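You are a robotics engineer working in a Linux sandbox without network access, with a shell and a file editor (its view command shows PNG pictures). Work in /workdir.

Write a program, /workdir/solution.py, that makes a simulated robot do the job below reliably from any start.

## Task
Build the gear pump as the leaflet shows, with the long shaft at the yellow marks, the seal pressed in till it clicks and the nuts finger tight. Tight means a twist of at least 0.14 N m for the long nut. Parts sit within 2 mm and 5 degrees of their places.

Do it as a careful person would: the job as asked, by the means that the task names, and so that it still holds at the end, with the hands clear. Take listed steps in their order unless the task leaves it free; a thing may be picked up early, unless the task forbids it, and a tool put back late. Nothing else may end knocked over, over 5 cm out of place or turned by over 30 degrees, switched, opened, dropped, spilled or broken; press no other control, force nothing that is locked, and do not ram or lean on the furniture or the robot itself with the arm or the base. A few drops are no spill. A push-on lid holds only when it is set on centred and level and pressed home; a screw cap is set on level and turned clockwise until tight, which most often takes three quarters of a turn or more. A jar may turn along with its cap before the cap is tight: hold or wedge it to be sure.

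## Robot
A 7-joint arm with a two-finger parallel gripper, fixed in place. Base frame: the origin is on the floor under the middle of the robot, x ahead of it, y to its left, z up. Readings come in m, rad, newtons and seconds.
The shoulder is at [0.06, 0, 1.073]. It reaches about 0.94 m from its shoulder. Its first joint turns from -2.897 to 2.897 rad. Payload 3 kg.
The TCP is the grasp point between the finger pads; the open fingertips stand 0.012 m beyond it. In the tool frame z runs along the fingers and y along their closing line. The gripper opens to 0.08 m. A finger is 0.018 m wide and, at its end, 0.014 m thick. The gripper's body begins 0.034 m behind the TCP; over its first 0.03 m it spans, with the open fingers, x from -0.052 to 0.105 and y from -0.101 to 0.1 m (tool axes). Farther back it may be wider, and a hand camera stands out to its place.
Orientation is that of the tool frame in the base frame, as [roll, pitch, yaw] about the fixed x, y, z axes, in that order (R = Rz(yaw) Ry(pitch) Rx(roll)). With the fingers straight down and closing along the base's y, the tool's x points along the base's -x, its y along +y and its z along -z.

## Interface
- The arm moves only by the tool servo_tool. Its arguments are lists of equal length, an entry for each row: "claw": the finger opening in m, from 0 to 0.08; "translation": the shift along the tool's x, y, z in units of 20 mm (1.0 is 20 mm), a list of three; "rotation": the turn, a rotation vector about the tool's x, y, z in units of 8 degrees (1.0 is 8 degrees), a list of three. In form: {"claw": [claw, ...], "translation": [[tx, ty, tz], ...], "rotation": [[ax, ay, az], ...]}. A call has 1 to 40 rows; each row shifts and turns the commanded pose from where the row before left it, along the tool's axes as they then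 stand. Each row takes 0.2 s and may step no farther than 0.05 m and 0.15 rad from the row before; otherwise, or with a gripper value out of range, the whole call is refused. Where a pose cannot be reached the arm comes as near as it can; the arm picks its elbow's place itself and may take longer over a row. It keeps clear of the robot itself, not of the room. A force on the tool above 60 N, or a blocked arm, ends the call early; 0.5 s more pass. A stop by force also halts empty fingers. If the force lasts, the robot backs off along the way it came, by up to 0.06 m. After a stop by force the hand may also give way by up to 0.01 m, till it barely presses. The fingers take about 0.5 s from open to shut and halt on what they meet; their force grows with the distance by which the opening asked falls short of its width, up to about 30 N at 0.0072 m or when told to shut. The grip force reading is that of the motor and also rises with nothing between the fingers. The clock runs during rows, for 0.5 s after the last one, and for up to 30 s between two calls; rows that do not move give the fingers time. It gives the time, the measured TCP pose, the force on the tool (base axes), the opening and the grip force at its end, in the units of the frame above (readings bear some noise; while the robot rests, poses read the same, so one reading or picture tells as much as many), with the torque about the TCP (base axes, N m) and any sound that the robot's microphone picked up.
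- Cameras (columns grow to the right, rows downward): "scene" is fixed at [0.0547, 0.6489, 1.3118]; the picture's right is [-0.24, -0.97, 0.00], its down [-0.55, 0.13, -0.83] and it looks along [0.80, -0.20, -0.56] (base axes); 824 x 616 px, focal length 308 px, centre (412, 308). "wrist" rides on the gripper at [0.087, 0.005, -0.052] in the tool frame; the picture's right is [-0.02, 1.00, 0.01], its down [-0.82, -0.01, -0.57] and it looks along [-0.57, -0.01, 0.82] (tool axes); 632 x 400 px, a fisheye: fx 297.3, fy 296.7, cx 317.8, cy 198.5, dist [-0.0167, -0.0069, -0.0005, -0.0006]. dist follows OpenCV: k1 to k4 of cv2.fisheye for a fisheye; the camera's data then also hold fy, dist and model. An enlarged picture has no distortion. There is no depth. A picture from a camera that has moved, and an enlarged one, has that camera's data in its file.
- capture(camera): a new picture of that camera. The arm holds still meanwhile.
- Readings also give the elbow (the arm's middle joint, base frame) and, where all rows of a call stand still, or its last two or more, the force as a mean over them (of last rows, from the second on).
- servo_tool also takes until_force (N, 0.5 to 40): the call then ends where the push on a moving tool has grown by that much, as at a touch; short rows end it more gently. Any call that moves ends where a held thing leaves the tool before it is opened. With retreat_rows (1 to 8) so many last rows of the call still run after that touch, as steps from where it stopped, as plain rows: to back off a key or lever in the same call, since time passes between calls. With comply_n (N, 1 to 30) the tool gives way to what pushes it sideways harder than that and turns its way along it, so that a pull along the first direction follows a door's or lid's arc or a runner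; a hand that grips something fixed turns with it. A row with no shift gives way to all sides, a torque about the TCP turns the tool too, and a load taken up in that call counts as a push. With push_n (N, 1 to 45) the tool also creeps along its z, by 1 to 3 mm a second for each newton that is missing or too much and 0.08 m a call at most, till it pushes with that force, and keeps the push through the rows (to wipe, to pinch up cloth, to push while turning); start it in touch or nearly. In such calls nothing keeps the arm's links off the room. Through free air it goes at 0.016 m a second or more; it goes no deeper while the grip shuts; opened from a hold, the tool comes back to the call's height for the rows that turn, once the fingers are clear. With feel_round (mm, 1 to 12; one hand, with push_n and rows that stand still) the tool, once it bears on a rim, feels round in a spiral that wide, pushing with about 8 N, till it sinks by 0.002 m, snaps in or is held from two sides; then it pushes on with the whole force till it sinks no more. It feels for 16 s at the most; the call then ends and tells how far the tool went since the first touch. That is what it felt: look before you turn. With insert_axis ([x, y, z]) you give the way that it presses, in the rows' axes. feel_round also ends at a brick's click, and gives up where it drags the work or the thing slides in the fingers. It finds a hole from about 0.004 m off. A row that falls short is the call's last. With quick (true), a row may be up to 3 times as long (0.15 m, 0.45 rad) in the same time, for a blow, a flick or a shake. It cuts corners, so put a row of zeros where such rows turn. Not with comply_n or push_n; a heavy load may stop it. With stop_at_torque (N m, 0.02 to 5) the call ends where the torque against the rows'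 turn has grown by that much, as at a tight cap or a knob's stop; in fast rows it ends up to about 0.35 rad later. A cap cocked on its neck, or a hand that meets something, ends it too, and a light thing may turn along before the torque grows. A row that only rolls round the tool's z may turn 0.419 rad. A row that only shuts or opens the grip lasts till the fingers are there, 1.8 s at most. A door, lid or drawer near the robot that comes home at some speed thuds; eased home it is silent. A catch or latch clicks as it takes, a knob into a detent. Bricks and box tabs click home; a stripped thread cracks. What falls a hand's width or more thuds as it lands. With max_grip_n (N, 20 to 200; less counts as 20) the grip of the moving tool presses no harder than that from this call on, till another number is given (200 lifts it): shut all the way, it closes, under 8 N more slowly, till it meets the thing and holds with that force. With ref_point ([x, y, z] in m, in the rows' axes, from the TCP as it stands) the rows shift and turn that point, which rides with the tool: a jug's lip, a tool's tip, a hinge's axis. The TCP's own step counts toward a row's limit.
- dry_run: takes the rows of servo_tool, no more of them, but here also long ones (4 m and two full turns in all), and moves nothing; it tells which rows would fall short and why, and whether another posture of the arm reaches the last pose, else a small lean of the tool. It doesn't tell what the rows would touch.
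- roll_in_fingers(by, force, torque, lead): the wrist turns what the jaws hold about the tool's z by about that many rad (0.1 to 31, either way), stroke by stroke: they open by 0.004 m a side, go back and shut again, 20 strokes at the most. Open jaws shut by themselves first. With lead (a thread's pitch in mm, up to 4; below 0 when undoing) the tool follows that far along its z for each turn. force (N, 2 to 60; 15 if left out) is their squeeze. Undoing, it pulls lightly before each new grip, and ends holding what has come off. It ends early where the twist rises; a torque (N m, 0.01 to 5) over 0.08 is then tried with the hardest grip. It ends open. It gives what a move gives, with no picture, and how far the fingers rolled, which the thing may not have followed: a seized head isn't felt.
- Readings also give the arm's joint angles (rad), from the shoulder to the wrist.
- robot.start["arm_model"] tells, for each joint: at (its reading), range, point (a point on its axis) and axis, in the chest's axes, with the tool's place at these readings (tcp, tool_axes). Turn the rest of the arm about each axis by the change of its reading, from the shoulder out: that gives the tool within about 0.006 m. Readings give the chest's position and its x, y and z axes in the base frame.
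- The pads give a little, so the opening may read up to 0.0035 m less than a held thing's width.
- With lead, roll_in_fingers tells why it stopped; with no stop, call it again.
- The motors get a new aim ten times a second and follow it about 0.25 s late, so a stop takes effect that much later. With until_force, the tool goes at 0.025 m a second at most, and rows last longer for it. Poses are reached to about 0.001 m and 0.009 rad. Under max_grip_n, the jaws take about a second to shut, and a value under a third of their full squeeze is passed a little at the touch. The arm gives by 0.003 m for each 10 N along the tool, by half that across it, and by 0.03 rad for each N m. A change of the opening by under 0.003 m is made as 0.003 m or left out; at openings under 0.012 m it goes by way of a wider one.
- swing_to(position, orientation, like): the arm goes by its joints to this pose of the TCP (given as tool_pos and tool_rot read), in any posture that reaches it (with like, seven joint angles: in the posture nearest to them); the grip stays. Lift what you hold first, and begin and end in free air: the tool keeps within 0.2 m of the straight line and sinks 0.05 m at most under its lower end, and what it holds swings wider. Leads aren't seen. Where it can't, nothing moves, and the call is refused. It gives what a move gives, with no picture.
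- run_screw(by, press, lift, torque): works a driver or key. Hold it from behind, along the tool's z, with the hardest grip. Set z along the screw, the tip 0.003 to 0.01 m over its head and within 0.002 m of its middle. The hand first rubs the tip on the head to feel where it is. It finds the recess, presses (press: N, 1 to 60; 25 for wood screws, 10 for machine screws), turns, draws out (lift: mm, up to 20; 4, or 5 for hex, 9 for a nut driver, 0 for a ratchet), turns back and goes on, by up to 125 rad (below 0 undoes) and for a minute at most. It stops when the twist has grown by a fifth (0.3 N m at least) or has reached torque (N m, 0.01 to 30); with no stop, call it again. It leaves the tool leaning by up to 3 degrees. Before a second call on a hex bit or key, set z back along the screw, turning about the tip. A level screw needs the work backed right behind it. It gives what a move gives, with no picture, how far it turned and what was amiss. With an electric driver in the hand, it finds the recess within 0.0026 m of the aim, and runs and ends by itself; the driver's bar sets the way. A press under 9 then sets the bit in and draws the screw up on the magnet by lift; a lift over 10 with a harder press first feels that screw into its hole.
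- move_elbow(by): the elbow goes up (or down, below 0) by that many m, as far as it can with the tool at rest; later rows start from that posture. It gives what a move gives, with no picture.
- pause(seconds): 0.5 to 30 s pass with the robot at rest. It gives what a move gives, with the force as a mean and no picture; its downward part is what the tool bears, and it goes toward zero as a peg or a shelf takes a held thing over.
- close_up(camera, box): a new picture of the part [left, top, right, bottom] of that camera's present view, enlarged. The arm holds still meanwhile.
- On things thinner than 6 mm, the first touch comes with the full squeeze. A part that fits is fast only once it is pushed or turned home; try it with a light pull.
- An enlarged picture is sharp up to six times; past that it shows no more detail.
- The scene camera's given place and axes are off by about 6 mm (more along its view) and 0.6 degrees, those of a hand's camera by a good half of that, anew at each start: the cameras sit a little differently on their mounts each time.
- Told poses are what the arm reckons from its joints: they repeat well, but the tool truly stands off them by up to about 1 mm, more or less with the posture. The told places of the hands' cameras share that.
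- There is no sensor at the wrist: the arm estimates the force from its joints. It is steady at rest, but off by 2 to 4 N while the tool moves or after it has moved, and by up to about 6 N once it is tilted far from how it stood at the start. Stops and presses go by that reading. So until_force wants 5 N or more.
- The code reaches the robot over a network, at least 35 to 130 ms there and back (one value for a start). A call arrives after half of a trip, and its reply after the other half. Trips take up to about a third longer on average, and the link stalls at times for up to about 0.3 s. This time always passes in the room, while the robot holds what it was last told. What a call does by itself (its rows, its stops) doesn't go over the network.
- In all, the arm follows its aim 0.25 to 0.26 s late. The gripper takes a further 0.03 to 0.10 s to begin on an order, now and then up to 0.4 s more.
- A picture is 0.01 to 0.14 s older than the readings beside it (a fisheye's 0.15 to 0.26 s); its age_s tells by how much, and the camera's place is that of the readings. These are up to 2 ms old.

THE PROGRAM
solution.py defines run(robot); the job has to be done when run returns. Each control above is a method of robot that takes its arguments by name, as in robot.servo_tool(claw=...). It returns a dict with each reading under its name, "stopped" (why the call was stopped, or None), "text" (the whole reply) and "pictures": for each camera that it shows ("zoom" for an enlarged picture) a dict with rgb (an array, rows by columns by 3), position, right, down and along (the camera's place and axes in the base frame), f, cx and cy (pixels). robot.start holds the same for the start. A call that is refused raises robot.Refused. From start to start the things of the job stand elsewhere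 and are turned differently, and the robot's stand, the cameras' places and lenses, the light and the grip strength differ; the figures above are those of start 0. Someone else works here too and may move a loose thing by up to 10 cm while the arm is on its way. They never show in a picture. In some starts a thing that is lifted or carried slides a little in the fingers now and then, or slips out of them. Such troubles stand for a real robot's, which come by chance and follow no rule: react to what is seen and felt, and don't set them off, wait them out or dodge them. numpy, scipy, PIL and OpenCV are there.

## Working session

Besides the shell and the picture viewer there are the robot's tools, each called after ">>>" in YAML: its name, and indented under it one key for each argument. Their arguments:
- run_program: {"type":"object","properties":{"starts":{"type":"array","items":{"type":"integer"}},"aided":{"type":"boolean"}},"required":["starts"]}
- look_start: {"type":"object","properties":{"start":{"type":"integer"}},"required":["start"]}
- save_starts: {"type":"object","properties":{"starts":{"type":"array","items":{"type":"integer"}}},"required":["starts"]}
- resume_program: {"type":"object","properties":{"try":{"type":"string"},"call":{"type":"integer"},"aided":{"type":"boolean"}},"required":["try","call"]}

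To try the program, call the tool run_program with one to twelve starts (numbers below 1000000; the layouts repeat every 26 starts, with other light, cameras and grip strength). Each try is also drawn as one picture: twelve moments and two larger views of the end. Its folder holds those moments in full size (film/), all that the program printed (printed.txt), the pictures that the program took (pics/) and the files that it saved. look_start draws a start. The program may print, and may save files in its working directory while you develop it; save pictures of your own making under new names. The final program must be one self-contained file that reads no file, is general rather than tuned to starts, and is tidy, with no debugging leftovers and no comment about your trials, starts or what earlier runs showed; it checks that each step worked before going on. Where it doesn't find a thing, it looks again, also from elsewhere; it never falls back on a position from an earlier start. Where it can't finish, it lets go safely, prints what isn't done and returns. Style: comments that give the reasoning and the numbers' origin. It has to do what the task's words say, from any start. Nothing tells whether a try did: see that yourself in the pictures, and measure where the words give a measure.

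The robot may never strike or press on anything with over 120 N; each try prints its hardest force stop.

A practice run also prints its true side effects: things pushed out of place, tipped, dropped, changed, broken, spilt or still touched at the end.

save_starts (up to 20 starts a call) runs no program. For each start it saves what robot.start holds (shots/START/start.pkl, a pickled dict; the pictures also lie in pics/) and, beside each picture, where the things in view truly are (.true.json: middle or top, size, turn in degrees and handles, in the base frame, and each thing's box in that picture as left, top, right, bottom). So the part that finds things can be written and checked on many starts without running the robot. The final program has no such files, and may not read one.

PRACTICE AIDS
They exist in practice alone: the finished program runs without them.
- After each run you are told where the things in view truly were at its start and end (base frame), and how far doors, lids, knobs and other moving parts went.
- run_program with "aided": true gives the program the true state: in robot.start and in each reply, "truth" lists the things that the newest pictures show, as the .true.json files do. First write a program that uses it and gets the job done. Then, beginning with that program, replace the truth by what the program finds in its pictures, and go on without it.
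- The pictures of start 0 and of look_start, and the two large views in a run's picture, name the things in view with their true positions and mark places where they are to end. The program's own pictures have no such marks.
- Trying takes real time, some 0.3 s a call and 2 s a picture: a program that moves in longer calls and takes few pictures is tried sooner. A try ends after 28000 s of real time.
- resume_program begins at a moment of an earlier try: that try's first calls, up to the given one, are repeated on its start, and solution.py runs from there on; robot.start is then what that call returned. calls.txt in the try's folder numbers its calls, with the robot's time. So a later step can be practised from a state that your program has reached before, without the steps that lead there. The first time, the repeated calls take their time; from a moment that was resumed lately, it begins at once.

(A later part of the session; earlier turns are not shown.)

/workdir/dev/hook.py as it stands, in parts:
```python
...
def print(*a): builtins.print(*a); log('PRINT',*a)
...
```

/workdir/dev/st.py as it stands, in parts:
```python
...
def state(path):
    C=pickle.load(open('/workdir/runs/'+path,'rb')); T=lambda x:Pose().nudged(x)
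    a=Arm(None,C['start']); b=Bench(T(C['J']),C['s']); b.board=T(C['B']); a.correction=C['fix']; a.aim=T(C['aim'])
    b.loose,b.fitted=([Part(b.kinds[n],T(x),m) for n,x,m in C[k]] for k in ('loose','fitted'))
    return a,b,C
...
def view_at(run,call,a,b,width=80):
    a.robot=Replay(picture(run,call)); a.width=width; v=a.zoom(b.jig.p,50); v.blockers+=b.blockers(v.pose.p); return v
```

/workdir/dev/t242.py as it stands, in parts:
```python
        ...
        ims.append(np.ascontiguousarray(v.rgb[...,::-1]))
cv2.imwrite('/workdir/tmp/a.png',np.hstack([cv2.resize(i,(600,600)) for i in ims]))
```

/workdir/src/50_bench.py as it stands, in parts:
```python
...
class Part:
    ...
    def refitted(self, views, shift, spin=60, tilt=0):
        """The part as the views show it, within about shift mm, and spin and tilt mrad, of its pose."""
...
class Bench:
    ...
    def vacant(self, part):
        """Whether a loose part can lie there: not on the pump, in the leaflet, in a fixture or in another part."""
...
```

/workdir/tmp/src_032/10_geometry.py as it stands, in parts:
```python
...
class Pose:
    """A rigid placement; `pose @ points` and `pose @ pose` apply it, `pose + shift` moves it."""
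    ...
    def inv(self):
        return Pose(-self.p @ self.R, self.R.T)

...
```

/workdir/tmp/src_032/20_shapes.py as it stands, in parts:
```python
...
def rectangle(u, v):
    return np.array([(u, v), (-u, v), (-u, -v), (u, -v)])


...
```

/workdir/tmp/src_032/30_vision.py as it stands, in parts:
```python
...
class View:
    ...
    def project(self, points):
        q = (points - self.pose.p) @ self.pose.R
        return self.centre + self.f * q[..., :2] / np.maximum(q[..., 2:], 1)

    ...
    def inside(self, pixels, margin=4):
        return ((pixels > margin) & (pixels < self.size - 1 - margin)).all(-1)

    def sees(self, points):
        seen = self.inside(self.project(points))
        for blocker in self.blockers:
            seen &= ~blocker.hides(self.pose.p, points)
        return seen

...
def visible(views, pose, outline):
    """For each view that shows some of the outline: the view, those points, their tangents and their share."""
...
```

```bash
cd /workdir; cat dev/restock.py dev/st.py dev/hook.py dev/drop.py dev/mk.sh; ls runs/033_start296 | head -50; ls runs/033_start296/pics | head -100 | tr '\n' ' '
```

```text
from st import *
# replays the first take_stock of a run on its recorded pictures; inspections that were recorded are reused
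def replay(run):
    a,b,C=state(run+'/state00.pkl'); old=b.loose; b.loose=[]
    d='/workdir/runs/%s/'%run; L=open(d+'log.txt').read().split('\n'); n0=int([l for l in L if ' cal ' in l][0].split('|')[0])
    calls=[c for c in (int(l.split()[0]) for l in open(d+'calls.txt') if 'close_up' in l) if n0<c<=C['n']]
    V=[view_at(run,c,a,b) for c in calls]; S=Fitter(a); S.bench=b; S.survey=lambda shift:V[:20]; notes=[]
    def inspect(part):
        for i in range(20,len(V),2):
            if norm(V[i].project(part.pose.p)-V[i].size/2)<60:
                r=part.recognised(V[i:i+2],2.5,200); notes.append('%s %.2f>%.2f'%(part.kind.name,part.match,r.match)); return r
        notes.append('%s %.2f NEW%s'%(part.kind.name,part.match,(b.jig.inv()@part.pose.p).round())); return replace(part,match=0.2)
    S.inspect=inspect; t=time.time(); S.take_stock()
    new=[(p.kind.name,round(p.match,2),(b.jig.inv()@p.pose.p).round()) for p in b.loose if not any(o.kind.name==p.kind.name and norm(o.pose.p-p.pose.p)<3 for o in old)]
    print(run,'%.0fs'%(time.time()-t),len(old),len(b.loose),'new',new,'MISSING',[k.name for k in b.kinds.values() if b.missing(k)>0],notes,flush=True)
for r in sys.argv[1:]: replay(r)
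from lib import *
def state(path):
    C=pickle.load(open('/workdir/runs/'+path,'rb')); T=lambda x:Pose().nudged(x)
    a=Arm(None,C['start']); b=Bench(T(C['J']),C['s']); b.board=T(C['B']); a.correction=C['fix']; a.aim=T(C['aim'])
    b.loose,b.fitted=([Part(b.kinds[n],T(x),m) for n,x,m in C[k]] for k in ('loose','fitted'))
    return a,b,C
import json,os
def picture(run,call):
    """the zoom picture taken at that call"""
    d='/workdir/runs/%s/'%run; calls=[int(l.split()[0]) for l in open(d+'calls.txt') if 'close_up' in l]
    f=sorted(glob.glob(d+'pics/*zoom.png'),key=lambda f:int(os.path.basename(f).split('_')[0]))
    assert len(f)==len(calls),(len(f),len(calls))
    f=f[calls.index(call)]; p=json.load(open(f[:-4]+'.json')); p['rgb']=cv2.imread(f)[...,::-1].copy(); p['file']=f; return p
class Replay:
    def __init__(s,p): s.p=p
    def close_up(s,**k): return {'pictures':{'zoom':s.p}}
def view_at(run,call,a,b,width=80):
    a.robot=Replay(picture(run,call)); a.width=width; v=a.zoom(b.jig.p,50); v.blockers+=b.blockers(v.pose.p); return v


import pickle,builtins,time,traceback,os
np.set_printoptions(precision=1,suppress=True,linewidth=200,legacy='1.25')
Pose.__repr__=lambda s:'%s%s'%(s.p,s.twist()[3:].round().astype(int))
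_log=open('log.txt','w'); _tr=open('truth.pkl','wb'); _t0=time.time(); _S={'n':0,'F':None,'k':0,'quiet':False}
def log(*a):
    F=_S['F']; builtins.print('%d|%.0f|%.0f'%(_S['n'],F.arm.reply['t'] if F else 0,time.time()-_t0),*a,file=_log,flush=True)
def print(*a): builtins.print(*a); log('PRINT',*a)
def inJ(p):
    b=_S['F'].bench; return b.jig.inv()@p if b else p
def extra(o):
    return ' | '.join(l for l in o.get('text','').split('\n') if l and not l.startswith('joints allow') and l.split(':')[0] not in ('mean force','t','tool_pos','tool_rot','contact_force','moment','grip_width','gripper_force','joint angles','elbow','chest position','chest axes'))[:400]
def save(v,pose,M,name):
    im=np.ascontiguousarray(v.rgb[...,::-1])
    for _,P,_,_ in visible([v],pose,M):
        for u in v.project(pose@P): cv2.circle(im,tuple(int(a) for a in (u*16).clip(-9999,99999)),12,(255,0,255),-1,cv2.LINE_AA,4)
    _S['k']+=1; cv2.imwrite('d%03d_%03d_%s.jpg'%(_S['n'],_S['k'],name.replace(' ','_')),im)
def hook(cls,name,before=None,after=None):
    f=getattr(cls,name)
    def g(s,*a,**k):
        if before: before(s,*a,**k)
        r=f(s,*a,**k)
        if after: after(r,s,*a,**k)
        return r
    setattr(cls,name,g)
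def _refit(r,s,views,*a,**k):
    if not _S['quiet'] and (len(a)>1 or r.match<.45) and (len(views)==1 or r.match>0):
        log('  see',s.kind.name,'%.2f'%r.match,'d',s.pose.inv()@r.pose,'J',inJ(r.pose.p)); views and save(views[0],r.pose,s.kind.outline,s.kind.name)
hook(Part,'refitted',after=_refit)
hook(Bench,'candidates',lambda *a:_S.update(quiet=True),lambda *a:_S.update(quiet=False))
hook(Scout,'take_stock',after=lambda r,s,*a,**k:log('stock',[(p.kind.name[:3],round(p.match,2),inJ(p.pose.p).round()) for p in s.bench.loose],'MISSING',[k.name for k in s.bench.kinds.values() if s.bench.missing(k)>0]))
hook(Scout,'calibrate',after=lambda r,s:log('cal',s.bench.jig,'%.4f'%s.bench.scale,s.arm.correction))
hook(Scout,'look',after=lambda r,s,*a:_S.update(view=r))
def _mj(s,pose):
    o=scaled(np.r_[jig_outline(),jig_silhouette()],s.scale); log('  jig %.2f'%match([_S['view']],pose,o),s.jig.inv()@pose); save(_S['view'],pose,o,'jig')
hook(Bench,'move_jig',_mj)
hook(Fitter,'pick',lambda s,p,st:log(' pick',inJ(p.pose.p)),lambda r,s,*a:log(' held',s.held.pose.p,(s.held.pose.axis*1000).round(),'w %.1f'%s.arm.width,s.arm.reply.get('gripper_force')))
hook(Fitter,'set_down',lambda s,st:log(' set_down'))
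hook(Fitter,'tamp',lambda s,k,st,h:log(' tamp %.1f'%h),lambda r,*a:log(' tamped %.1f'%r))
hook(Fitter,'run_down',lambda s,t:log(' run_down %.1f'%t),lambda r,s,t:log(' ran',inJ(s.arm.pose.p),s.arm.joints))
hook(Fitter,'tighten',lambda s:log(' tighten'),lambda r,s:log(' tightened',r))
hook(Fitter,'find_in_place',after=lambda r,s,k,p:k.name=='nut' and log(' nut at',inJ(r.p),'yaw %.1f'%(np.degrees(heading(r.R[:,0]))%60)))
hook(Arm,'press',lambda s,*a,**k:_S.update(P=[]),lambda r,s,g,*a,**k:log('  press',inJ(g.p),'left %.1f'%r,' '.join('%.1f/%.0f'%(z-g.p[2],f) for z,f in _S.pop('P'))))
hook(Fitter,'screw_on',lambda *a:_S.update(V=1),lambda *a:_S.update(V=0))
def _state(F,st,*a):
    b=F.bench; i=STEPS.index(st); log('STEP',i,st.name)
    pickle.dump(dict(i=i,n=_S['n'],J=b.jig.twist(),B=b.board.twist(),s=b.scale,fix=F.arm.correction,start=_S['start'],aim=F.arm.aim.twist(),claw=F.arm.claw,
        loose=[(p.kind.name,p.pose.twist(),p.match) for p in b.loose],fitted=[(p.kind.name,p.pose.twist(),p.match) for p in b.fitted]),open('state%02d%s.pkl'%(i,'b'*len(a)),'wb'))
    if i>=STOP: raise Trouble('dev stop')
hook(Fitter,'fit_part',_state)
hook(Scout,'__init__',after=lambda r,s,a:_S.update(F=s))
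def restore(F,C):
    T=lambda x:Pose().nudged(x); b=F.bench=Bench(T(C['J']),C['s']); b.board=T(C['B']); F.arm.correction=C['fix']
    b.loose,b.fitted=([Part(b.kinds[n],T(x),m) for n,x,m in C[k]] for k in ('loose','fitted'))
    F.arm.rest(); F.arm.aim=T(C['aim']); F.arm.claw=C['claw']
_run=run
def run(robot):
    class R:
        start=robot.start; Refused=robot.Refused
        def __getattr__(s,n):
            def f(**k):
                _S['n']+=1
                try: r=getattr(robot,n)(**k)
                except robot.Refused as e: _S['n']-=1; log('REFUSED',n,e); raise
                if 'P' in _S and 'tool_pos' in r: _S['P'].append((r['tool_pos'][2]*1000,r['contact_force'][2]))
                if n not in('close_up','capture') and (extra(r) or r.get('stopped')): log('  !',n,r.get('stopped'),extra(r),inJ(np.array(r['tool_pos'])*1000),r['contact_force'],r['grip_width'])
                if 'truth' in r:
                    pickle.dump((_S['n'],r['truth']),_tr); _tr.flush(); _S.get('on_truth',len)(r)
                if _S.get('V'):
                    if n=='close_up' and 'truth' in r: log('   T',[(inJ(np.array(t['centre'])*1000),t.get('yaw'),t.get('tilt')) for t in r['truth'] if 'nut' in t['name'] and norm(inJ(np.array(t['centre'])*1000)[:2])<60])
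                    elif 'tool_pos' in r and n!='pause': log('   V',n,len(k.get('claw',[])),inJ(np.array(r['tool_pos'])*1000),r['contact_force'],r['moment'],r['grip_width'],r['gripper_force'],'q7 %.2f'%r['joint angles'][6])
                return r
            return f
    st=dict(robot.start)
    try:
        if RESUME:
            C=pickle.load(open(RESUME,'rb')); _S['start']=C['start']; _S['n']=C['n']; F=Fitter(Arm(R(),C['start'])); restore(F,C)
            if 'experiment' in globals(): return experiment(F,C)
            for s in STEPS[C['i']:]: F.fit_part(s)
            F.go_round(); F.withdraw()
        else:
            st['pictures']={'wrist':st['pictures']['wrist']}; _S['start']=st; _run(R())
    except Exception: log(traceback.format_exc()); builtins.print('CRASH')
    log('END')

_D={'left':None,'done':{},'rng':None,'T':{}}
def _arm_drop(r,F,part,st):
    if _D['rng'] is None: _D['rng']=np.random.default_rng(int(abs(F.arm.correction).sum()*1e4))
    i=len(F.bench.fitted); n=_D['done'].get(i,0); _D['done'][i]=n+1; _D['left']=None
    if (n==0 and _D['rng'].random()<0.42) or (st.name=='nut' and n<3):
        total=norm(inJ(part.pose.p)[:2]-(2*st.place[0],-95))+90+norm((st.place[0],st.place[1]+95))
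        _D['left']=_D['rng'].uniform(0,total-15); log(' DROP planned at %.0f of %.0f'%(_D['left'],total))
hook(Fitter,'pick',after=_arm_drop)
hook(Fitter,'find_jig_again',lambda F:_D.update(left=None))
hook(Fitter,'set_down',lambda F,st:_D.update(left=None))
_follow,_swing=Arm.follow,Arm.swing
def follow(s,poses,claws=None,**k):
    if _D['left'] is not None and _S['F'].held:
        for i,(a,b) in enumerate(zip([s.aim]+poses,poses)):
            _D['left']-=norm(b.p-a.p)
            if _D['left']<=0:
                _D['left']=None; _D['T']={}; P=poses[:i+3]; log(' DROP',_S['F'].held.kind.name,'at',inJ(b@_S['F'].held.pose.p))
                _follow(s,P,[0 if j<=i else s.width+6 for j in range(len(P))]+[s.width+6]) if 0 else _follow(s,P+[P[-1]],[0 if j<=i else s.width+6 for j in range(len(P)+1)])
                _follow(s,[s.aim+Z*15,s.aim+Z*30]); _follow(s,[s.aim]*2,[0,0]); return None
    return _follow(s,poses,claws,**k)
def swing(s,pose,joints):
    if _D['left'] is not None and _S['F'].held and norm(pose.p-s.aim.p)>_D['left']:
        n=int(max(norm(pose.p-s.aim.p)/22,abs(joints-s.joints).sum()/.12))+2
        if n<38: return s.follow([s.kinematics(q)[0] for q in np.linspace(s.joints,joints,n)[1:]])
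    return _swing(s,pose,joints)
Arm.follow,Arm.swing=follow,swing
def _stop(*a): raise Trouble('dev stop')
hook(Fitter,'offer',lambda F,st,a:st.name=='nut' and _stop())
def _tr_seen(r):
    for t in r['truth']: _D['T'][t['name'],tuple(np.round(t['centre'],2))]=t
_S['on_truth']=_tr_seen
def _report(r,F,*a,**k):
    key=STEPS[len(F.bench.fitted)].name.split()[0]
    log(' TRUE',[(inJ(np.array(t['centre'])*1000).round(),t.get('tilt')) for t in _D['T'].values() if key in t['name'] and 'rear' not in t['name']],'MINE',[(inJ(p.pose.p).round(),int(np.degrees(angle(p.pose.axis,Z))),round(p.match,2)) for p in F.bench.loose if key in p.kind.name]); _D['T']={}
hook(Scout,'take_stock',after=_report)
#!/bin/bash
# usage: mk.sh STOP [state.pkl] [extra.py]
cd /workdir; (cat src/[1-9]*.py; echo; echo "STOP=${1:-99}; RESUME='${2:+/workdir/$2}'"; cat dev/hook.py $3) > solution.py; python3 -m py_compile solution.py; python3 -m pyflakes solution.py 2>/dev/null | head
calls.txt
d075_001_washer.jpg
d081_002_bush.jpg
d087_003_bush.jpg
d091_004_bush.jpg
d096_005_bush.jpg
d101_006_jig.jpg
d102_007_bush.jpg
d112_008_bush.jpg
d149_009_bush.jpg
d155_010_bush.jpg
d161_011_bush.jpg
d167_012_bush.jpg
d203_013_bush.jpg
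d209_014_bush.jpg
d215_015_bush.jpg
d221_016_bush.jpg
d257_017_bush.jpg
d263_018_bush.jpg
d299_019_bush.jpg
d305_020_bush.jpg
d311_021_bush.jpg
d341_022_bush.jpg
d371_023_bush.jpg
film
film.png
log.txt
pics
printed.txt
solution.py
state00.pkl
state01.pkl
truth.pkl
000_scene.json 000_scene.png 000_wrist.json 000_wrist.png 004_wrist.json 004_wrist.png 005_zoom.json 005_zoom.png 006_zoom.json 006_zoom.png 010_zoom.json 010_zoom.png 013_zoom.json 013_zoom.png 017_zoom.json 017_zoom.png 021_zoom.json 021_zoom.png 024_zoom.json 024_zoom.png 028_zoom.json 028_zoom.png 032_zoom.json 032_zoom.png 035_zoom.json 035_zoom.png 039_zoom.json 039_zoom.png 042_zoom.json 042_zoom.png 046_zoom.json 046_zoom.png 050_zoom.json 050_zoom.png 051_zoom.json 051_zoom.png 054_zoom.json 054_zoom.png 055_zoom.json 055_zoom.png 056_zoom.json 056_zoom.png 057_zoom.json 057_zoom.png 061_zoom.json 061_zoom.png 062_zoom.json 062_zoom.png 063_zoom.json 063_zoom.png 064_zoom.json 064_zoom.png 065_zoom.json 065_zoom.png 066_zoom.json 066_zoom.png 069_zoom.json 069_zoom.png 070_zoom.json 070_zoom.png 071_zoom.json 071_zoom.png 072_zoom.json 072_zoom.png 073_zoom.json 073_zoom.png 074_zoom.json 074_zoom.png 078_zoom.json 078_zoom.png 079_zoom.json 079_zoom.png 083_zoom.json 083_zoom.png 086_zoom.json 086_zoom.png 090_zoom.json 090_zoom.png 093_zoom.json 093_zoom.png 097_zoom.json 097_zoom.png 100_zoom.json 100_zoom.png 105_zoom.json 105_zoom.png 111_zoom.json 111_zoom.png 118_zoom.json 118_zoom.png 119_zoom.json 119_zoom.png 130_zoom.json 130_zoom.png 134_zoom.json 134_zoom.png 135_zoom.json 135_zoom.png 139_zoom.json 139_zoom.png 
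```

```bash
cd /workdir; cat src/30_vision.py
```

```text
# ------------------------------------------------------------------ vision

DIRECTIONS = 8  # edge directions told apart, 22.5 degrees each


def camera_pose(picture):
    u, _, vt = np.linalg.svd(np.c_[picture["right"], picture["down"], picture["along"]])
    return Pose(np.array(picture["position"]) * 1000, u @ vt)


def showing(outline, eye):
    """The points and tangents of an outline that show from eye, given in the outline's frame."""
    points, tangents, radius = outline[:, :3], outline[:, 3:6], outline[:, 12:]
    sight = unit(eye - points)
    across = np.cross(tangents, sight)
    # A face within 12 degrees of edge-on is too narrow for its two edges to be told apart.
    facing = np.minimum((outline[:, 6:9] * sight).sum(1), (outline[:, 9:12] * sight).sum(1))
    shows = np.where(radius[:, 0] == 0, facing > 0.2, (norm(across, axis=1) > 0.2) & (facing > -0.5))
    return (points + unit(across) * radius)[shows], tangents[shows]


class View:
    """An enlarged picture: these have no distortion, so a pinhole describes them."""

    def __init__(self, picture, correction):
        self.rgb = picture["rgb"]
        self.blockers = []  # boxes that hide what lies in or behind them
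        self.told = camera_pose(picture)
        self.pose = self.told.nudged(correction)
        self.f = picture["f"]
        self.centre = np.array([picture["cx"], picture["cy"]]) - 0.5
        self.size = np.array(self.rgb.shape[1::-1])
        self.smooth = cv2.GaussianBlur(self.rgb.astype(np.float32), (0, 0), 0.8)
        self.pyramid = []

    def project(self, points):
        q = (points - self.pose.p) @ self.pose.R
        return self.centre + self.f * q[..., :2] / np.maximum(q[..., 2:], 1)

    def rays(self, pixels):
        return np.c_[(pixels - self.centre) / self.f, np.ones(len(pixels))] @ self.pose.R.T

    def on_level(self, pixels, z):
        rays = self.rays(pixels)
        return self.pose.p + rays * (z - self.pose.p[2]) / np.minimum(rays[:, 2:], -0.05)

    def inside(self, pixels, margin=4):
        return ((pixels > margin) & (pixels < self.size - 1 - margin)).all(-1)

    def sees(self, points):
        seen = self.inside(self.project(points))
        for blocker in self.blockers:
            seen &= ~blocker.hides(self.pose.p, points)
        return seen

    def colours(self, pixels):
        at = pixels.astype(np.float32).reshape(-1, pixels.shape[-2], 2)
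        found = cv2.remap(self.smooth, at, None, cv2.INTER_CUBIC, borderMode=cv2.BORDER_REPLICATE)
        return found.reshape(pixels.shape[:-1] + (3,))

    def edge_map(self, level):
        """For each direction, how surely (0 to 255) such an edge runs within about 2**level pixels."""
        if not self.pyramid:
            gx, gy = (cv2.Sobel(self.smooth, -1, dx, 1 - dx, scale=0.25) for dx in (1, 0))
            xx, xy, yy = (cv2.transform(a * b, np.full((1, 3), 1 / 3)) for a, b in ((gx, gx), (gx, gy), (gy, gy)))
            faint = 16 + 6 * np.median((xx + yy)[::4, ::4])  # most pixels are blank, so their median is the grain
            layers = []
            for a in np.arange(DIRECTIONS) * 2 * np.pi / DIRECTIONS:
                match = (np.cos(a) * (yy - xx) - 2 * np.sin(a) * xy).clip(0) / (xx + yy + faint)
                layers.append((255 * match ** 2).astype(np.uint8))
            for _ in range(7):
                self.pyramid.append(np.array([cv2.GaussianBlur(m, (3, 3), 0) for m in layers]))
                layers = [cv2.dilate(m, np.ones((3, 3)))[::2, ::2] for m in layers]
        return self.pyramid[level]

    def agreement(self, pixels, directions, tolerance):
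        """The share of an outline (last axis) that lies within about tolerance pixels of a like edge."""
        level = int(np.clip(np.round(np.log2(max(tolerance, 1))), 0, 6))
        edges = self.edge_map(level)
        at = (pixels / 2 ** level + 0.5).astype(np.int32).clip(0, np.array(edges.shape[:0:-1]) - 1)
        return (edges[directions, at[..., 1], at[..., 0]] * self.inside(pixels)).mean(-1) / 255

    def trace(self, pose, points, tangents):
        """Where the points of a placed outline fall, and which way its edges run there."""
        pixels = self.project(pose @ points)
        return pixels, unit(self.project(pose @ (points + tangents * 0.05)) - pixels)

    def nearest_edges(self, pixels, normals, reach):
        """How far along each normal the nearest edge lies, in pixels; NaN where there is none."""
        steps = np.arange(-reach - 1.5, reach + 1.6, 0.5)
        profile = self.colours(pixels[:, None] + normals[:, None] * steps[:, None])
        slope = np.sqrt(((profile[:, 2:] - profile[:, :-2]) ** 2).mean(2))
        before, here, after = slope[:, :-2], slope[:, 1:-1], slope[:, 2:]
        peaks = (here >= before) & (here > after) & (here > 2) & self.inside(pixels)[:, None]
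        offsets = steps[2:-2] + 0.25 * (before - after) / np.minimum(before - 2 * here + after, -1e-6)
        best = np.arange(len(pixels)), (peaks * np.sqrt(here) * np.exp(-(steps[2:-2] / reach) ** 2)).argmax(1)
        return np.where(peaks[best], offsets[best], np.nan)


def direction_bins(along):
    return np.round(np.arctan2(along[:, 1], along[:, 0]) / np.pi * DIRECTIONS).astype(int) % DIRECTIONS


def visible(views, pose, outline):
    """For each view that shows some of the outline: the view, those points, their tangents and their share."""
    for view in views:
        points, tangents = showing(outline, pose.inv() @ view.pose.p)
        seen = view.sees(pose @ points)
        if seen.sum() > 5:
            yield view, points[seen], tangents[seen], seen.mean()


def match(views, pose, outline, tolerance=0.15):
    """How well (0 to 1) the outline, which is true to about 0.15 mm, fits; a view with little of it counts for less."""
    total = 0.0
    for view, points, tangents, share in visible(views, pose, outline):
        pixels, along = view.trace(pose, points, tangents)
        near = tolerance * view.f / norm(pose.p - view.pose.p)
        total += view.agreement(pixels, direction_bins(along), near) * min(1, 3 * share)
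    return total / max(1, len(views))


def search(views, pose, outline, spread, samples):
    """The best pose in a cloud that shrinks round its best members (the cross-entropy method)."""
    random = np.random.default_rng(0)
    cloud = random.normal(size=(samples, 6)) * spread
    centre = np.zeros(6)
    for _ in range(12):
        turns = Rotation.from_rotvec(cloud[:, 3:] / 1000).as_matrix()
        score, blur = -0.002 * ((cloud / spread) ** 2).sum(1), 0
        for view, points, tangents, _ in visible(views, pose.nudged(centre), outline):
            some = random.permutation(len(points))[:120]
            along = view.trace(pose.nudged(centre), points[some], tangents[some])[1]
            pixels = view.project(pose @ (points[some] @ turns.transpose(0, 2, 1) + cloud[:, None, :3]))
            scatter = pixels[:50].std(0).mean()
            score += view.agreement(pixels, direction_bins(along), scatter / 4) / len(views)
            blur = max(blur, scatter)
        best = cloud[np.argsort(-score)[:max(20, samples // 40)]]
        centre = best[0]
        if blur < 1.5:
            break
        steps = random.normal(size=(samples, len(best))) @ (best - best.mean(0)) / np.sqrt(len(best))
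        cloud = best[random.integers(len(best) // 2, size=samples)] + 0.7 * steps
        cloud[0] = centre
    return pose.nudged(centre)


def polish(views, pose, outline, prior, spread):
    """Gauss-Newton on the distances to the nearest edges, with Cauchy weights against stray ones."""
    for reach in (3, 3, 2, 2, 1.5, 1.5):
        rows, errors = [np.diag(1 / spread)], [-(prior.inv() @ pose).twist() / spread]
        for view, points, tangents, _ in visible(views, pose, outline):
            pixels, along = view.trace(pose, points, tangents)
            normals = along[:, ::-1] * (1, -1)
            offsets = view.nearest_edges(pixels, normals, reach)
            slopes = [((view.project(pose.nudged(d * 0.01) @ points) - pixels) * normals).sum(1) for d in np.eye(6)]
            found = np.isfinite(offsets)
            weights = 1 / np.hypot(1, offsets[found] * 3 / reach)
            rows.append(np.array(slopes).T[found] * 100 * weights[:, None])
            errors.append(offsets[found] * weights)
        pose = pose.nudged(np.linalg.lstsq(np.vstack(rows), np.concatenate(errors), rcond=None)[0])
    return pose


def fit(views, guess, outline, spread, samples=1000):
    """The outline's pose and its match; spread is the guess's uncertainty, in mm and mrad in its own axes."""
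    spread = np.array(spread, float)
    pose = polish(views, search(views, guess, outline, spread, samples), outline, guess, spread)
    return pose, match(views, pose, outline)


def yellow_patches(rgb, least_area):
    """Contours of the bright yellow patches that lie on a dark ground, as the jig's marks do."""
    r, g, b = cv2.split(cv2.GaussianBlur(rgb.astype(np.float32), (0, 0), 0.8))
    yellowness = (np.minimum(r, 1.2 * g) - b) / (r + g + b + 60)  # a ratio, so that dim light does no harm
    for level in (0.2, 0.12, 0.28):  # for neutral, bluish and yellowish light
        for contour in cv2.findContours((yellowness > level).astype(np.uint8), cv2.RETR_LIST, cv2.CHAIN_APPROX_NONE)[0]:
            if least_area < cv2.contourArea(contour) < 100 * least_area:
                inner = cv2.drawContours(np.zeros(r.shape, np.uint8), [contour], 0, 1, -1)
                rim = cv2.dilate(inner, np.ones((9, 9))) > cv2.dilate(inner, np.ones((3, 3)))
                if np.median(g[rim]) < 0.6 * np.median(g[inner > 0]):
                    yield contour[:, 0].astype(np.float32)


def jig_guesses(view, scale):
    """Level poses of the jig that explain a pair of yellow triangles; their spacing gives the distance."""
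    marks, triangles = MARKS * scale, []
    for patch in yellow_patches(view.rgb, 150):
        area, corners = cv2.minEnclosingTriangle(patch[:, None])
        if cv2.contourArea(patch) > 0.8 * area:
            triangles.append(view.on_level(corners[:, 0], view.pose.p[2] - 1) - view.pose.p)
    between = marks[1].mean(0) - marks[0].mean(0)
    for first, second in itertools.permutations(triangles, 2):
        seen = second.mean(0) - first.mean(0)
        depth, R = norm(between) / norm(seen), rot(Z * (heading(seen) - heading(between)))
        jig = Pose(view.pose.p + first.mean(0) * depth - R @ np.r_[marks[0].mean(0), MARK_HEIGHT * scale], R)
        corners = jig.inv() @ (view.pose.p + np.r_[first, second] * depth)
        if norm(corners[:, None, :2] - marks.reshape(-1, 2), axis=2).min(1).max() < 4:
            yield jig


def right_colour(view, kind, pose):
    """Brass and the seal's rubber are at least 0.24 warm, all else 0.1 at most; black parts are half as light as the mat."""
    core = spokes(12) * (kind.size[0] / 2 - 1.5) + Z * np.tile((-0.1, 0.2, 0.5), 4)[:, None] * kind.height
    r, g, b = view.colours(view.project(pose @ core)).T
    warm, dark = r - b > 0.16 * (r + g + b), g < 0.75 * np.median(view.rgb[::16, ::16, 1])
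    right = warm if kind.name in ("bush", "seal") else ~warm & dark if kind.name in ("dowel", "washer") else ~warm
    return right.mean() > 0.45 or right.any() and right.sum() > 0.45 * view.sees(pose @ core).sum()


def sightings(view, kind, orientations, z):
    """Scores and rough poses of likely parts with their middles near height z.

    Within a cell of about 45 mm the perspective hardly changes, so one template is slid over each cell.
    """
    pixel = (view.pose.p[2] - z) / -view.pose.axis[2] / view.f
    level = int(np.clip(np.round(np.log2(kind.blur / pixel)), 1, 5))
    shrink = 2 ** level
    cell, reach = int(45 / pixel / shrink), int(norm(kind.size) / pixel / shrink)
    edges = view.edge_map(level).astype(np.int16)
    edges -= edges.sum(0, dtype=np.int16) // (2 * DIRECTIONS)  # print and clutter have edges every way
    edges = np.pad(edges, [(0, 0)] + [(reach, reach + cell)] * 2)
    windows = np.lib.stride_tricks.sliding_window_view(edges, (cell, cell), (1, 2))
    for corner in grid(*(range(0, n // shrink, cell) for n in view.size)).astype(int):
        low, high = corner + reach // 2, corner + cell + 3 * reach // 2
        if (edges[:, low[1]:high[1], low[0]:high[0]] > 80).sum() < 2 * reach:
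            continue
        centre, best = view.on_level((corner + cell // 2)[None] * shrink, z)[0], (0.12, None)
        for R in orientations:
            pose = Pose(centre, R)
            pixels, along = view.trace(pose, *showing(kind.sketch, pose.inv() @ view.pose.p))
            at = (np.round(pixels / shrink).astype(int) + reach - cell // 2).clip(0, np.array(windows.shape[2:0:-1]) - 1)
            scores = windows[direction_bins(along), at[:, 1], at[:, 0]].sum(0, dtype=np.int32) / (255 * len(at) + 1)
            if scores.max() > best[0]:
                found = corner + np.unravel_index(scores.argmax(), scores.shape)[::-1]
                pose = Pose(view.on_level(found[None] * shrink, z)[0], R)
                best = (scores.max(), pose) if right_colour(view, kind, pose) else best
        if best[1]:
            yield best
```

```bash
cd /workdir; cat > dev/t296.py <<'E'
from st import *
run='033_start296'
a,b,C=state(run+'/state00.pkl')
d='/workdir/runs/%s/'%run; L=open(d+'log.txt').read().split('\n'); n0=int([l for l in L if ' cal ' in l][0].split('|')[0])
calls=[c for c in (int(l.split()[0]) for l in open(d+'calls.txt') if 'close_up' in l) if n0<c]
p=b.jig@np.array([-53,83,-42.]); ims=[]
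k=b.kinds['bush']
for c in calls:
    v=view_at(run,c,a,b); u=v.project(p)
    if v.inside(u,15) and len(ims)<12:
        part=Part(k,Pose(p)); vis=list(visible([v],part.pose,k.sketch))
        print(c,(b.jig.inv()@v.pose.p).round(),[round(x[3],2) for x in vis],'%.2f'%part.refitted([v],1).match, b.vacant(part))
        im=cv2.getRectSubPix(v.rgb[...,::-1].copy(),(200,200),tuple(map(float,u))); im=cv2.resize(im,(300,300)); cv2.putText(im,str(c),(5,20),0,0.6,(0,0,255),2); ims.append(im)
while len(ims)%4: ims.append(ims[0]*0)
cv2.imwrite('/workdir/tmp/a.png',np.vstack([np.hstack(ims[i:i+4]) for i in range(0,len(ims),4)]))
E
TO=200 dev/py dev/t296.py; dev/lg 033_start296 | cut -c1-900 | head -8
```

```text
61 [186 -96 345] [(1.0)] 0.80 True
101 [74 -4 68] [] 0.00 True
135 [187 -134 345] [(1.0)] 0.78 True
146 [-103 40 170] [(1.0)] 0.81 True
149 [-13 41 171] [(1.0)] 0.80 True
189 [186 -174 345] [(1.0)] 0.72 True
206 [-95 33 170] [(1.0)] 0.80 True
209 [-5 33 169] [(1.0)] 0.77 True
218 [-94 21 188] [(1.0)] 0.79 True
221 [-4 21 187] [(1.0)] 0.77 True
243 [187 -96 345] [(1.0)] 0.79 True
285 [187 -135 345] [(1.0)] 0.78 True
39|43|44 cal [681.2 422.5 791.7][0 0 -906] 0.9754 [1.5 1.7 4.5 -3.9 2 5.6]
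75|97|286 see washer 0.65 d [-0.3 -0.1 -0.7][0 0 0] J [-321.8 -178.7 -31.2]
81|111|305 see bush 0.24 d [-0.5 -7.1 0.4][0 0 0] J [-70.2 2 -20.4]
87|117|310 see bush 0.25 d [-2.1 -2.4 -0.4][0 0 0] J [-36.6 -53.6 -26.7]
87|117|310 stock [('sid', 0.88, ([-307., 11., -31])), ('sid', 0.87, ([-171., 12., -31])), ('hou', 0.86, ([-371., -197., -31])), ('cov', 0.81, ([11., -213., -30])), ('sea', 0.82, ([388., -32., -36])), ('bus', 0.79, ([-124., -221., -34])), ('nut', 0.79, ([281., -135., -34])), ('nut', 0.79, ([171., -194., -34])), ('nut', 0.78, ([337., -109., -35])), ('nut', 0.75, ([259., -197., -34])), ('idl', 0.72, ([215., 7., -13])), ('dri', 0.7, ([159., 7., -2])), ('dow', 0.68, ([272., 7., -18])), ('was', 0.68, ([-270., -177., -31])), ('was', 0.67, ([-221., -180., -31])), ('dow', 0.65, ([338., -15., -18])), ('was', 0.64, ([-171., -179., -31])), ('was', 0.65, ([-322., -179., -31]))] MISSING ['bush']
87|117|310 TRUE [(([-123., -221., -35]), 0), (([-53., 83., -42]), 0)] MINE [(([-124., -221., -34]), 0, 0.79)]
87|117|310 STEP 0 bush
87|117|310 pick [-123.7 -221.4 -34]
```

View /workdir/tmp/a.png

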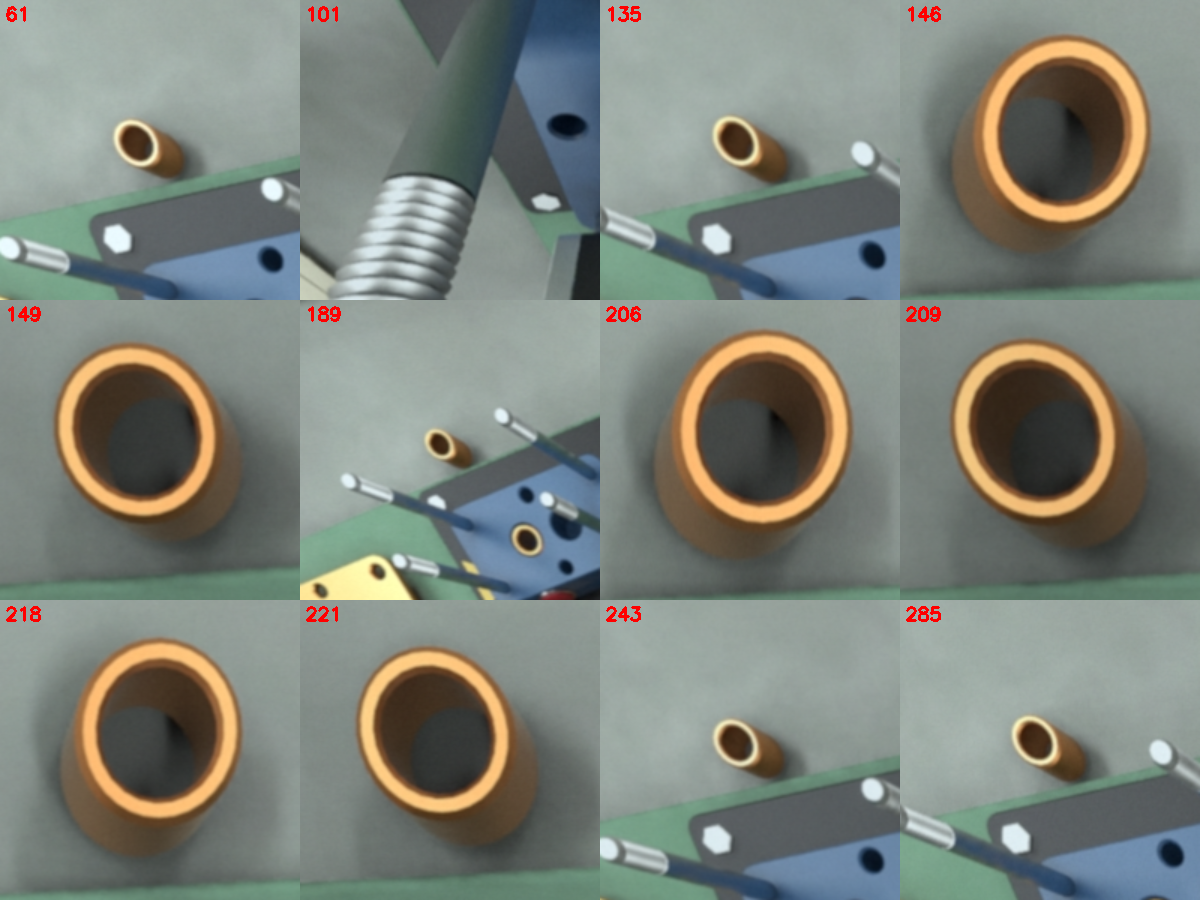

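```bash
cd /workdir; cat src/40_arm.py; cat > dev/cover.py <<'E'
from st import *
ims=[]
for run in sys.argv[1:]:
    a,b,C=state(run+'/state00.pkl')
    d='/workdir/runs/%s/'%run; L=open(d+'log.txt').read().split('\n'); n0=int([l for l in L if ' cal ' in l][0].split('|')[0])
    calls=[c for c in (int(l.split()[0]) for l in open(d+'calls.txt') if 'close_up' in l) if n0<c][:20]
    V=[view_at(run,c,a,b) for c in calls]
    us,vs=np.arange(-600,601,4),np.arange(200,-381,-4)
    P=b.jig@np.array([(u,v,-38.) for v in vs for u in us]); eyes={}
    for v in V:
        k=tuple((v.pose.p/20).round()); eyes[k]=eyes.get(k,False)|(v.sees(P)&v.inside(v.project(P),15))
    print(run,[(b.jig.inv()@(np.array(k)*20)).round() for k in eyes],[tuple(v.size) for v in V[:3]])
    n=sum(e.astype(int) for e in eyes.values()).reshape(len(vs),len(us))
    im=np.array([(0,0,0),(0,0,255),(0,200,0),(150,255,150),(255,255,255),(255,255,255)],np.uint8)[n]; im=cv2.resize(im,None,fx=2,fy=2,interpolation=0)
    px=lambda u,v:(int((u+600)/2),int((200-v)/2))
    cv2.rectangle(im,px(-398,63),px(398,-255),(255,0,0)); cv2.rectangle(im,px(-80,60),px(80,-60),(255,0,0)); cv2.line(im,px(-600,110),px(600,110),(255,0,255)); cv2.putText(im,run,(5,15),0,.5,(255,255,255))
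    ims.append(im)
cv2.imwrite('/workdir/tmp/a.png',np.vstack([np.hstack(ims[i:i+2]) for i in range(0,len(ims),2)]))
E
TO=200 dev/py dev/cover.py 033_start296 033_start286 033_start288 033_start298 033_start307 033_start290
```

```text
# ------------------------------------------------------------------ the arm


class Trouble(Exception):
    """The job cannot go on; the message says what was seen or felt."""


class Setback(Trouble):
    """An attempt did not work, but another one may."""


class Lost(Setback):
    """A part is not where it was thought to be."""


def surface(low, high, step):
    points = grid(*(span(a, b, step) for a, b in zip(low, high)))
    return points[((points == low) | (points == high)).any(1)]


# The hand in the tool's frame, measured on pictures of it: the body in three widening layers, the cable
# block, the camera, its bracket, the wrist's handle and the round wrist itself.
HAND = np.vstack([surface(low, high, step) for low, high, step in (
    ((-18, -102, -33), (18, 102, -33), 6), ((-20, -102, -48), (20, 102, -48), 7), ((-25, -102, -62), (25, 102, -62), 8),
    ((-54, -17, -80), (-29, 17, -43), 7), ((71, -10, -85), (112, 20, -45), 8), ((30, -17, -72), (72, 20, -72), 8),
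    ((-105, -22, -150), (-45, 22, -118), 22))] + [spokes(20) * 48 + Z * z for z in (-97, -135, -175, -220)])
FINGER = np.r_[surface((-9, 0, -6), (9, 13.5, 12), 4.5), grid((-10, -5, 0, 5, 10), (17.5,), (-11,)),
               grid((-10, -5, 0, 5, 10), (21,), (-16,)), surface((-11, 0, -21), (11, 25, -21), 5.5)]


def hand_points(*openings):
    finger = np.vstack([FINGER + Y * opening / 2 for opening in openings])
    return np.r_[HAND, finger, finger * (1, -1, 1)]


class Arm:
    """The robot's controls in millimetres and whole poses."""

    def __init__(self, robot, start):
        self.robot, self.sounds = robot, ""
        self.note(start)
        self.aim, self.claw = self.pose, min(80.0, self.width)
        self.lens = start["pictures"]["wrist"]
        self.mount = self.pose.inv() @ camera_pose(self.lens)
        self.correction = np.zeros(6)  # of the hand camera's told place, found by calibration
        model, chest = start["arm_model"], np.array(start["chest position"])
        self.home, self.limits, self.axes = (np.array(model[key]) for key in ("at", "range", "axis"))
        self.pivots = (np.array(model["point"]) + chest) * 1000
        self.tool_at_home = Pose((np.array(model["tcp"]) + chest) * 1000, np.array(model["tool_axes"]).T)
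        self.shoulder = self.pivots[0]

    def note(self, reply):
        self.reply = reply
        self.pose = Pose(np.array(reply["tool_pos"]) * 1000, Rotation.from_euler("xyz", reply["tool_rot"]).as_matrix())
        self.joints = np.array(reply["joint angles"])
        self.width = reply["grip_width"] * 1000
        self.force, self.moment = np.array(reply["contact_force"]), np.array(reply["moment"])
        self.sounds += "".join(line for line in reply.get("text", "").splitlines() if line.startswith("heard"))

    def kinematics(self, joints):
        """The tool's pose, the Jacobian (lengths in units of 300 mm, to weigh like angles) and the joints' places."""
        link, axes, pivots = Pose(), [], []
        for axis, pivot, turn in zip(self.axes, self.pivots, joints - self.home):
            axes.append(link.R @ axis)
            pivots.append(link @ pivot)
            R = link.R @ rot(axis * turn)
            link = Pose(pivots[-1] - R @ pivot, R)
        tool = link @ self.tool_at_home
        return tool, np.c_[np.cross(axes, tool.p - pivots) / 300, axes].T, pivots

    def posture(self, pose):
        """Joint angles that reach the pose with the elbow upright, or None."""
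        bearing = heading(pose.p - self.shoulder)
        middle = self.limits[6].mean()
        roll = wrap(bearing + np.pi / 2 - heading(pose.R[:, 1]) - middle) + middle
        joints, free = np.array([bearing, 0.5, 0, 1.7, 0, 0.9, roll]), [0, 1, 3, 4, 5, 6]
        for _ in range(20):
            tool, jacobian, _ = self.kinematics(joints)
            error = np.r_[(pose.p - tool.p) / 300, rotvec(pose.R @ tool.R.T)]
            if norm(error) < 1e-3:
                # The elbow is straight at 0.47 rad; near there the arm cannot follow small moves.
                within = (joints > self.limits[:, 0] + 0.1) & (joints < self.limits[:, 1] - 0.1)
                return joints if within.all() and joints[3] > 0.62 else None
            slopes = jacobian[:, free]
            step = np.linalg.solve(slopes.T @ slopes + 1e-4 * np.eye(6), slopes.T @ error)
            joints[free] += step / max(1, abs(step).max() / 0.4)
        return None

    def stretched(self, pose):
        """The pose, leant outward as little as brings it within reach, and its joint angles or None."""
        outward = unit(np.cross(pose.p - self.shoulder, Z))
        for lean in (0, 0.04, 0.1, 0.2):
            leant = Pose(pose.p, rot(outward * lean) @ pose.R)
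            joints = self.posture(leant)
            if joints is not None:
                return leant, joints
        return pose, None

    def forearm(self, joints):
        """Points under the wrist and the forearm, which are up to 65 mm in radius."""
        pivots = self.kinematics(joints)[2]
        line = np.linspace(pivots[5], pivots[3], 12)[:8]
        return (line[:, None] + 65 * unit(grid((-1, 0, 1), (-1, 0, 1), (-0.7,)))).reshape(-1, 3)

    def swing(self, pose, joints):
        """By the joints, for long ways through free air: unlike rows, this keeps the elbow from drifting."""
        angles = Rotation.from_matrix(pose.R).as_euler("xyz")
        try:
            self.note(self.robot.swing_to(position=(pose.p / 1000).tolist(), orientation=angles.tolist(), like=joints.tolist()))
        except self.robot.Refused:  # then rows have to trace the same way
            way = [self.kinematics(between)[0] for between in np.linspace(self.joints, joints, 7)[1:-1]]
            return next(filter(None, map(self.move, way + [pose])), None)
        self.aim = self.pose if self.reply["stopped"] else pose
        return self.reply["stopped"]

    def follow(self, poses, claws=None, **options):
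        """One row for each pose; returns why the call stopped early, or None."""
        claws = [self.claw] * len(poses) if claws is None else claws
        steps = [before.inv() @ after for before, after in zip([self.aim] + poses, poses)]
        self.note(self.robot.servo_tool(claw=[claw / 1000 for claw in claws],
                                        translation=[(step.p / 20).round(7).tolist() for step in steps],
                                        rotation=[(rotvec(step.R) / np.radians(8)).round(7).tolist() for step in steps],
                                        **options))
        # Rows add to the commanded pose, which a stop resets to the measured one.
        self.aim, self.claw = self.pose if self.reply["stopped"] else poses[-1], claws[-1]
        return self.reply["stopped"]

    def move(self, pose, step=20.0, claw=None, rest=0, **options):
        """In a straight line by rows of step mm, then still for rest rows."""
        self.claw = self.claw if claw is None else float(min(claw, 80))
        shift, spin = pose.p - self.aim.p, rotvec(self.aim.R.T @ pose.R)
        n = int(np.clip(np.ceil(max(norm(shift) / step, norm(spin) / 0.12)), 1, 40 - rest))
        poses = [self.aim.turned(spin * i / n) + shift * i / n for i in range(1, n)]
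        return self.follow(poses + [pose] * (1 + rest), **options)

    def press(self, goal, limit, step=3.0):
        """Down the vertical through goal till there, a click, or limit newtons sink it no more; returns the way left.

        Under load the arm gives as if it turned about its shoulder, 0.7 mm for each newton at full reach,
        which would cock whatever it pushes. So the aim leads by that turn, and what error is left is trimmed.
        """
        hinge = np.cross(Z, goal.p - self.shoulder)
        shift, spin, idle, stalls = np.zeros(3), np.zeros(3), self.force[2], 0
        left, self.sounds = self.pose.p[2] - goal.p[2], ""
        for _ in range(int(left / step) + 40):
            load = self.force[2] - idle
            if left < 0.4 or stalls == 3:
                break
            line = goal + Z * left
            error, twist = line.p - self.pose.p, rotvec(line.R @ self.pose.R.T)
            # The joints stick within 0.3 mm and 4 mrad; trimming that would only make them hunt.
            shift = (shift + 0.6 * (error - error.clip(-0.15, 0.15))).clip(-2.5, 2.5)
            spin = (spin + 0.5 * (twist - twist.clip(-0.004, 0.004))).clip(-0.015, 0.015)
            lag = self.pose.p[2] - self.aim.p[2]
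            more = np.clip(0.5 * (limit - load), -step, step if load > 8 else min(step, left + 0.5))
            lead = 0.85 * (lag + more) if load > 4 else 0.0
            sag = rot(hinge * lead / (hinge @ hinge))
            aim = Pose(self.shoulder + sag @ (line.p - self.shoulder) + shift, rot(spin) @ sag @ line.R)
            stopped = self.move(aim + Z * (lead - lag - more), step=3, rest=1)
            was, left = left, self.pose.p[2] - goal.p[2]
            stalls = stalls + 1 if self.force[2] - idle > limit - 3 and was - left < 0.3 else 0
            if stopped or self.sounds:
                break
        self.move(goal + Z * max(left, 0), step=5, rest=1)
        return left

    def jaws(self, opening, **options):
        self.move(self.aim, claw=opening, rest=2, **options)

    def rest(self):
        """The arm creeps for about a second after a move, and a picture is up to 0.26 s old."""
        self.note(self.robot.pause(seconds=0.8))

    @property
    def camera(self):
        return self.pose @ self.mount.nudged(self.correction)

    def facing(self, point, R, distance):
        """The pose with the tool's axes R from which the hand camera looks straight at the point."""
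        return Pose(point - R @ (self.mount @ (Z * distance)), R)

    def bend(self, off):
        """How many pixels from the middle the fisheye draws a ray that is off rad from its axis."""
        return self.lens["f"] * off * (1 + sum(k * off ** (2 * i + 2) for i, k in enumerate(self.lens["dist"])))

    def sight(self, pixel):
        """The direction in which a pixel of the hand camera looks."""
        offset, angles = pixel - (self.lens["cx"], self.lens["cy"]), span(0, 1.4, 0.02)
        off = np.interp(norm(offset), self.bend(angles), angles)
        return self.camera.R @ np.r_[unit(offset) * np.sin(off), np.cos(off)]

    def zoom(self, point, radius):
        """An enlarged picture from the hand camera of what lies within radius of the point."""
        lens, ray = self.lens, self.camera.inv() @ point
        size = np.array(lens["rgb"].shape[1::-1])
        half = np.clip(lens["f"] * np.arctan(radius / norm(ray)), size[0] / 12, size[1] / 2)  # sharp up to 6 times
        centre = ((lens["cx"], lens["cy"]) + self.bend(angle(ray, Z)) * unit(ray[:2])).clip(half, size - half)
        reply = self.robot.close_up(camera="wrist", box=np.r_[centre - half, centre + half].astype(int).tolist())
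        view = View(reply["pictures"]["zoom"], self.correction)
        self.pose = view.told @ self.mount.inv()  # so that the picture and the pose are of one moment
        gap = self.width / 2 + 1
        for side in (1, -1):
            view.blockers += [box(self.pose, (-9, side * gap, -6), (9, side * (gap + 13), 12)),
                              box(self.pose, (-10, side * (gap + 2), -34), (10, side * (gap + 23), -6))]
        view.blockers.append(box(self.pose, (-17, -101, -90), (17, 101, -34)))
        return view
033_start296 [array([-373., -91., 348]), array([-173., -95., 348]), array([-1., -102., 348]), array([183., -94., 348]), array([368., -86., 348])] [(np.int64(632), np.int64(632)), (np.int64(632), np.int64(632)), (np.int64(632), np.int64(632))]
033_start286 [array([-374., -98., 348]), array([-190., -95., 348]), array([-5., -93., 348]), array([194., -103., 348]), array([379., -100., 348])] [(np.int64(632), np.int64(632)), (np.int64(632), np.int64(632)), (np.int64(632), np.int64(632))]
033_start288 [array([-366., -92., 352]), array([-182., -89., 352]), array([3., -87., 352]), array([187., -84., 352]), array([371., -81., 352])] [(np.int64(632), np.int64(632)), (np.int64(632), np.int64(632)), (np.int64(632), np.int64(632))]
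033_start298 [array([-364., -84., 331]), array([-179., -81., 331]), array([-8., -93., 331]), array([177., -90., 331]), array([361., -87., 331])] [(np.int64(632), np.int64(632)), (np.int64(632), np.int64(632)), (np.int64(632), np.int64(632))]
033_start307 [array([-353., -97., 348]), array([-183., -87., 348]), array([1., -90., 348]), array([185., -93., 348]), array([370., -97., 348])] [(np.int64(632), np.int64(632)), (np.int64(632), np.int64(632)), (np.int64(632), np.int64(632))]
033_start290 [array([-362., -94., 366]), array([-191., -105., 366]), array([-6., -100., 366]), array([178., -95., 366]), array([378., -103., 366])] [(np.int64(632), np.int64(632)), (np.int64(632), np.int64(632)), (np.int64(632), np.int64(632))]
```

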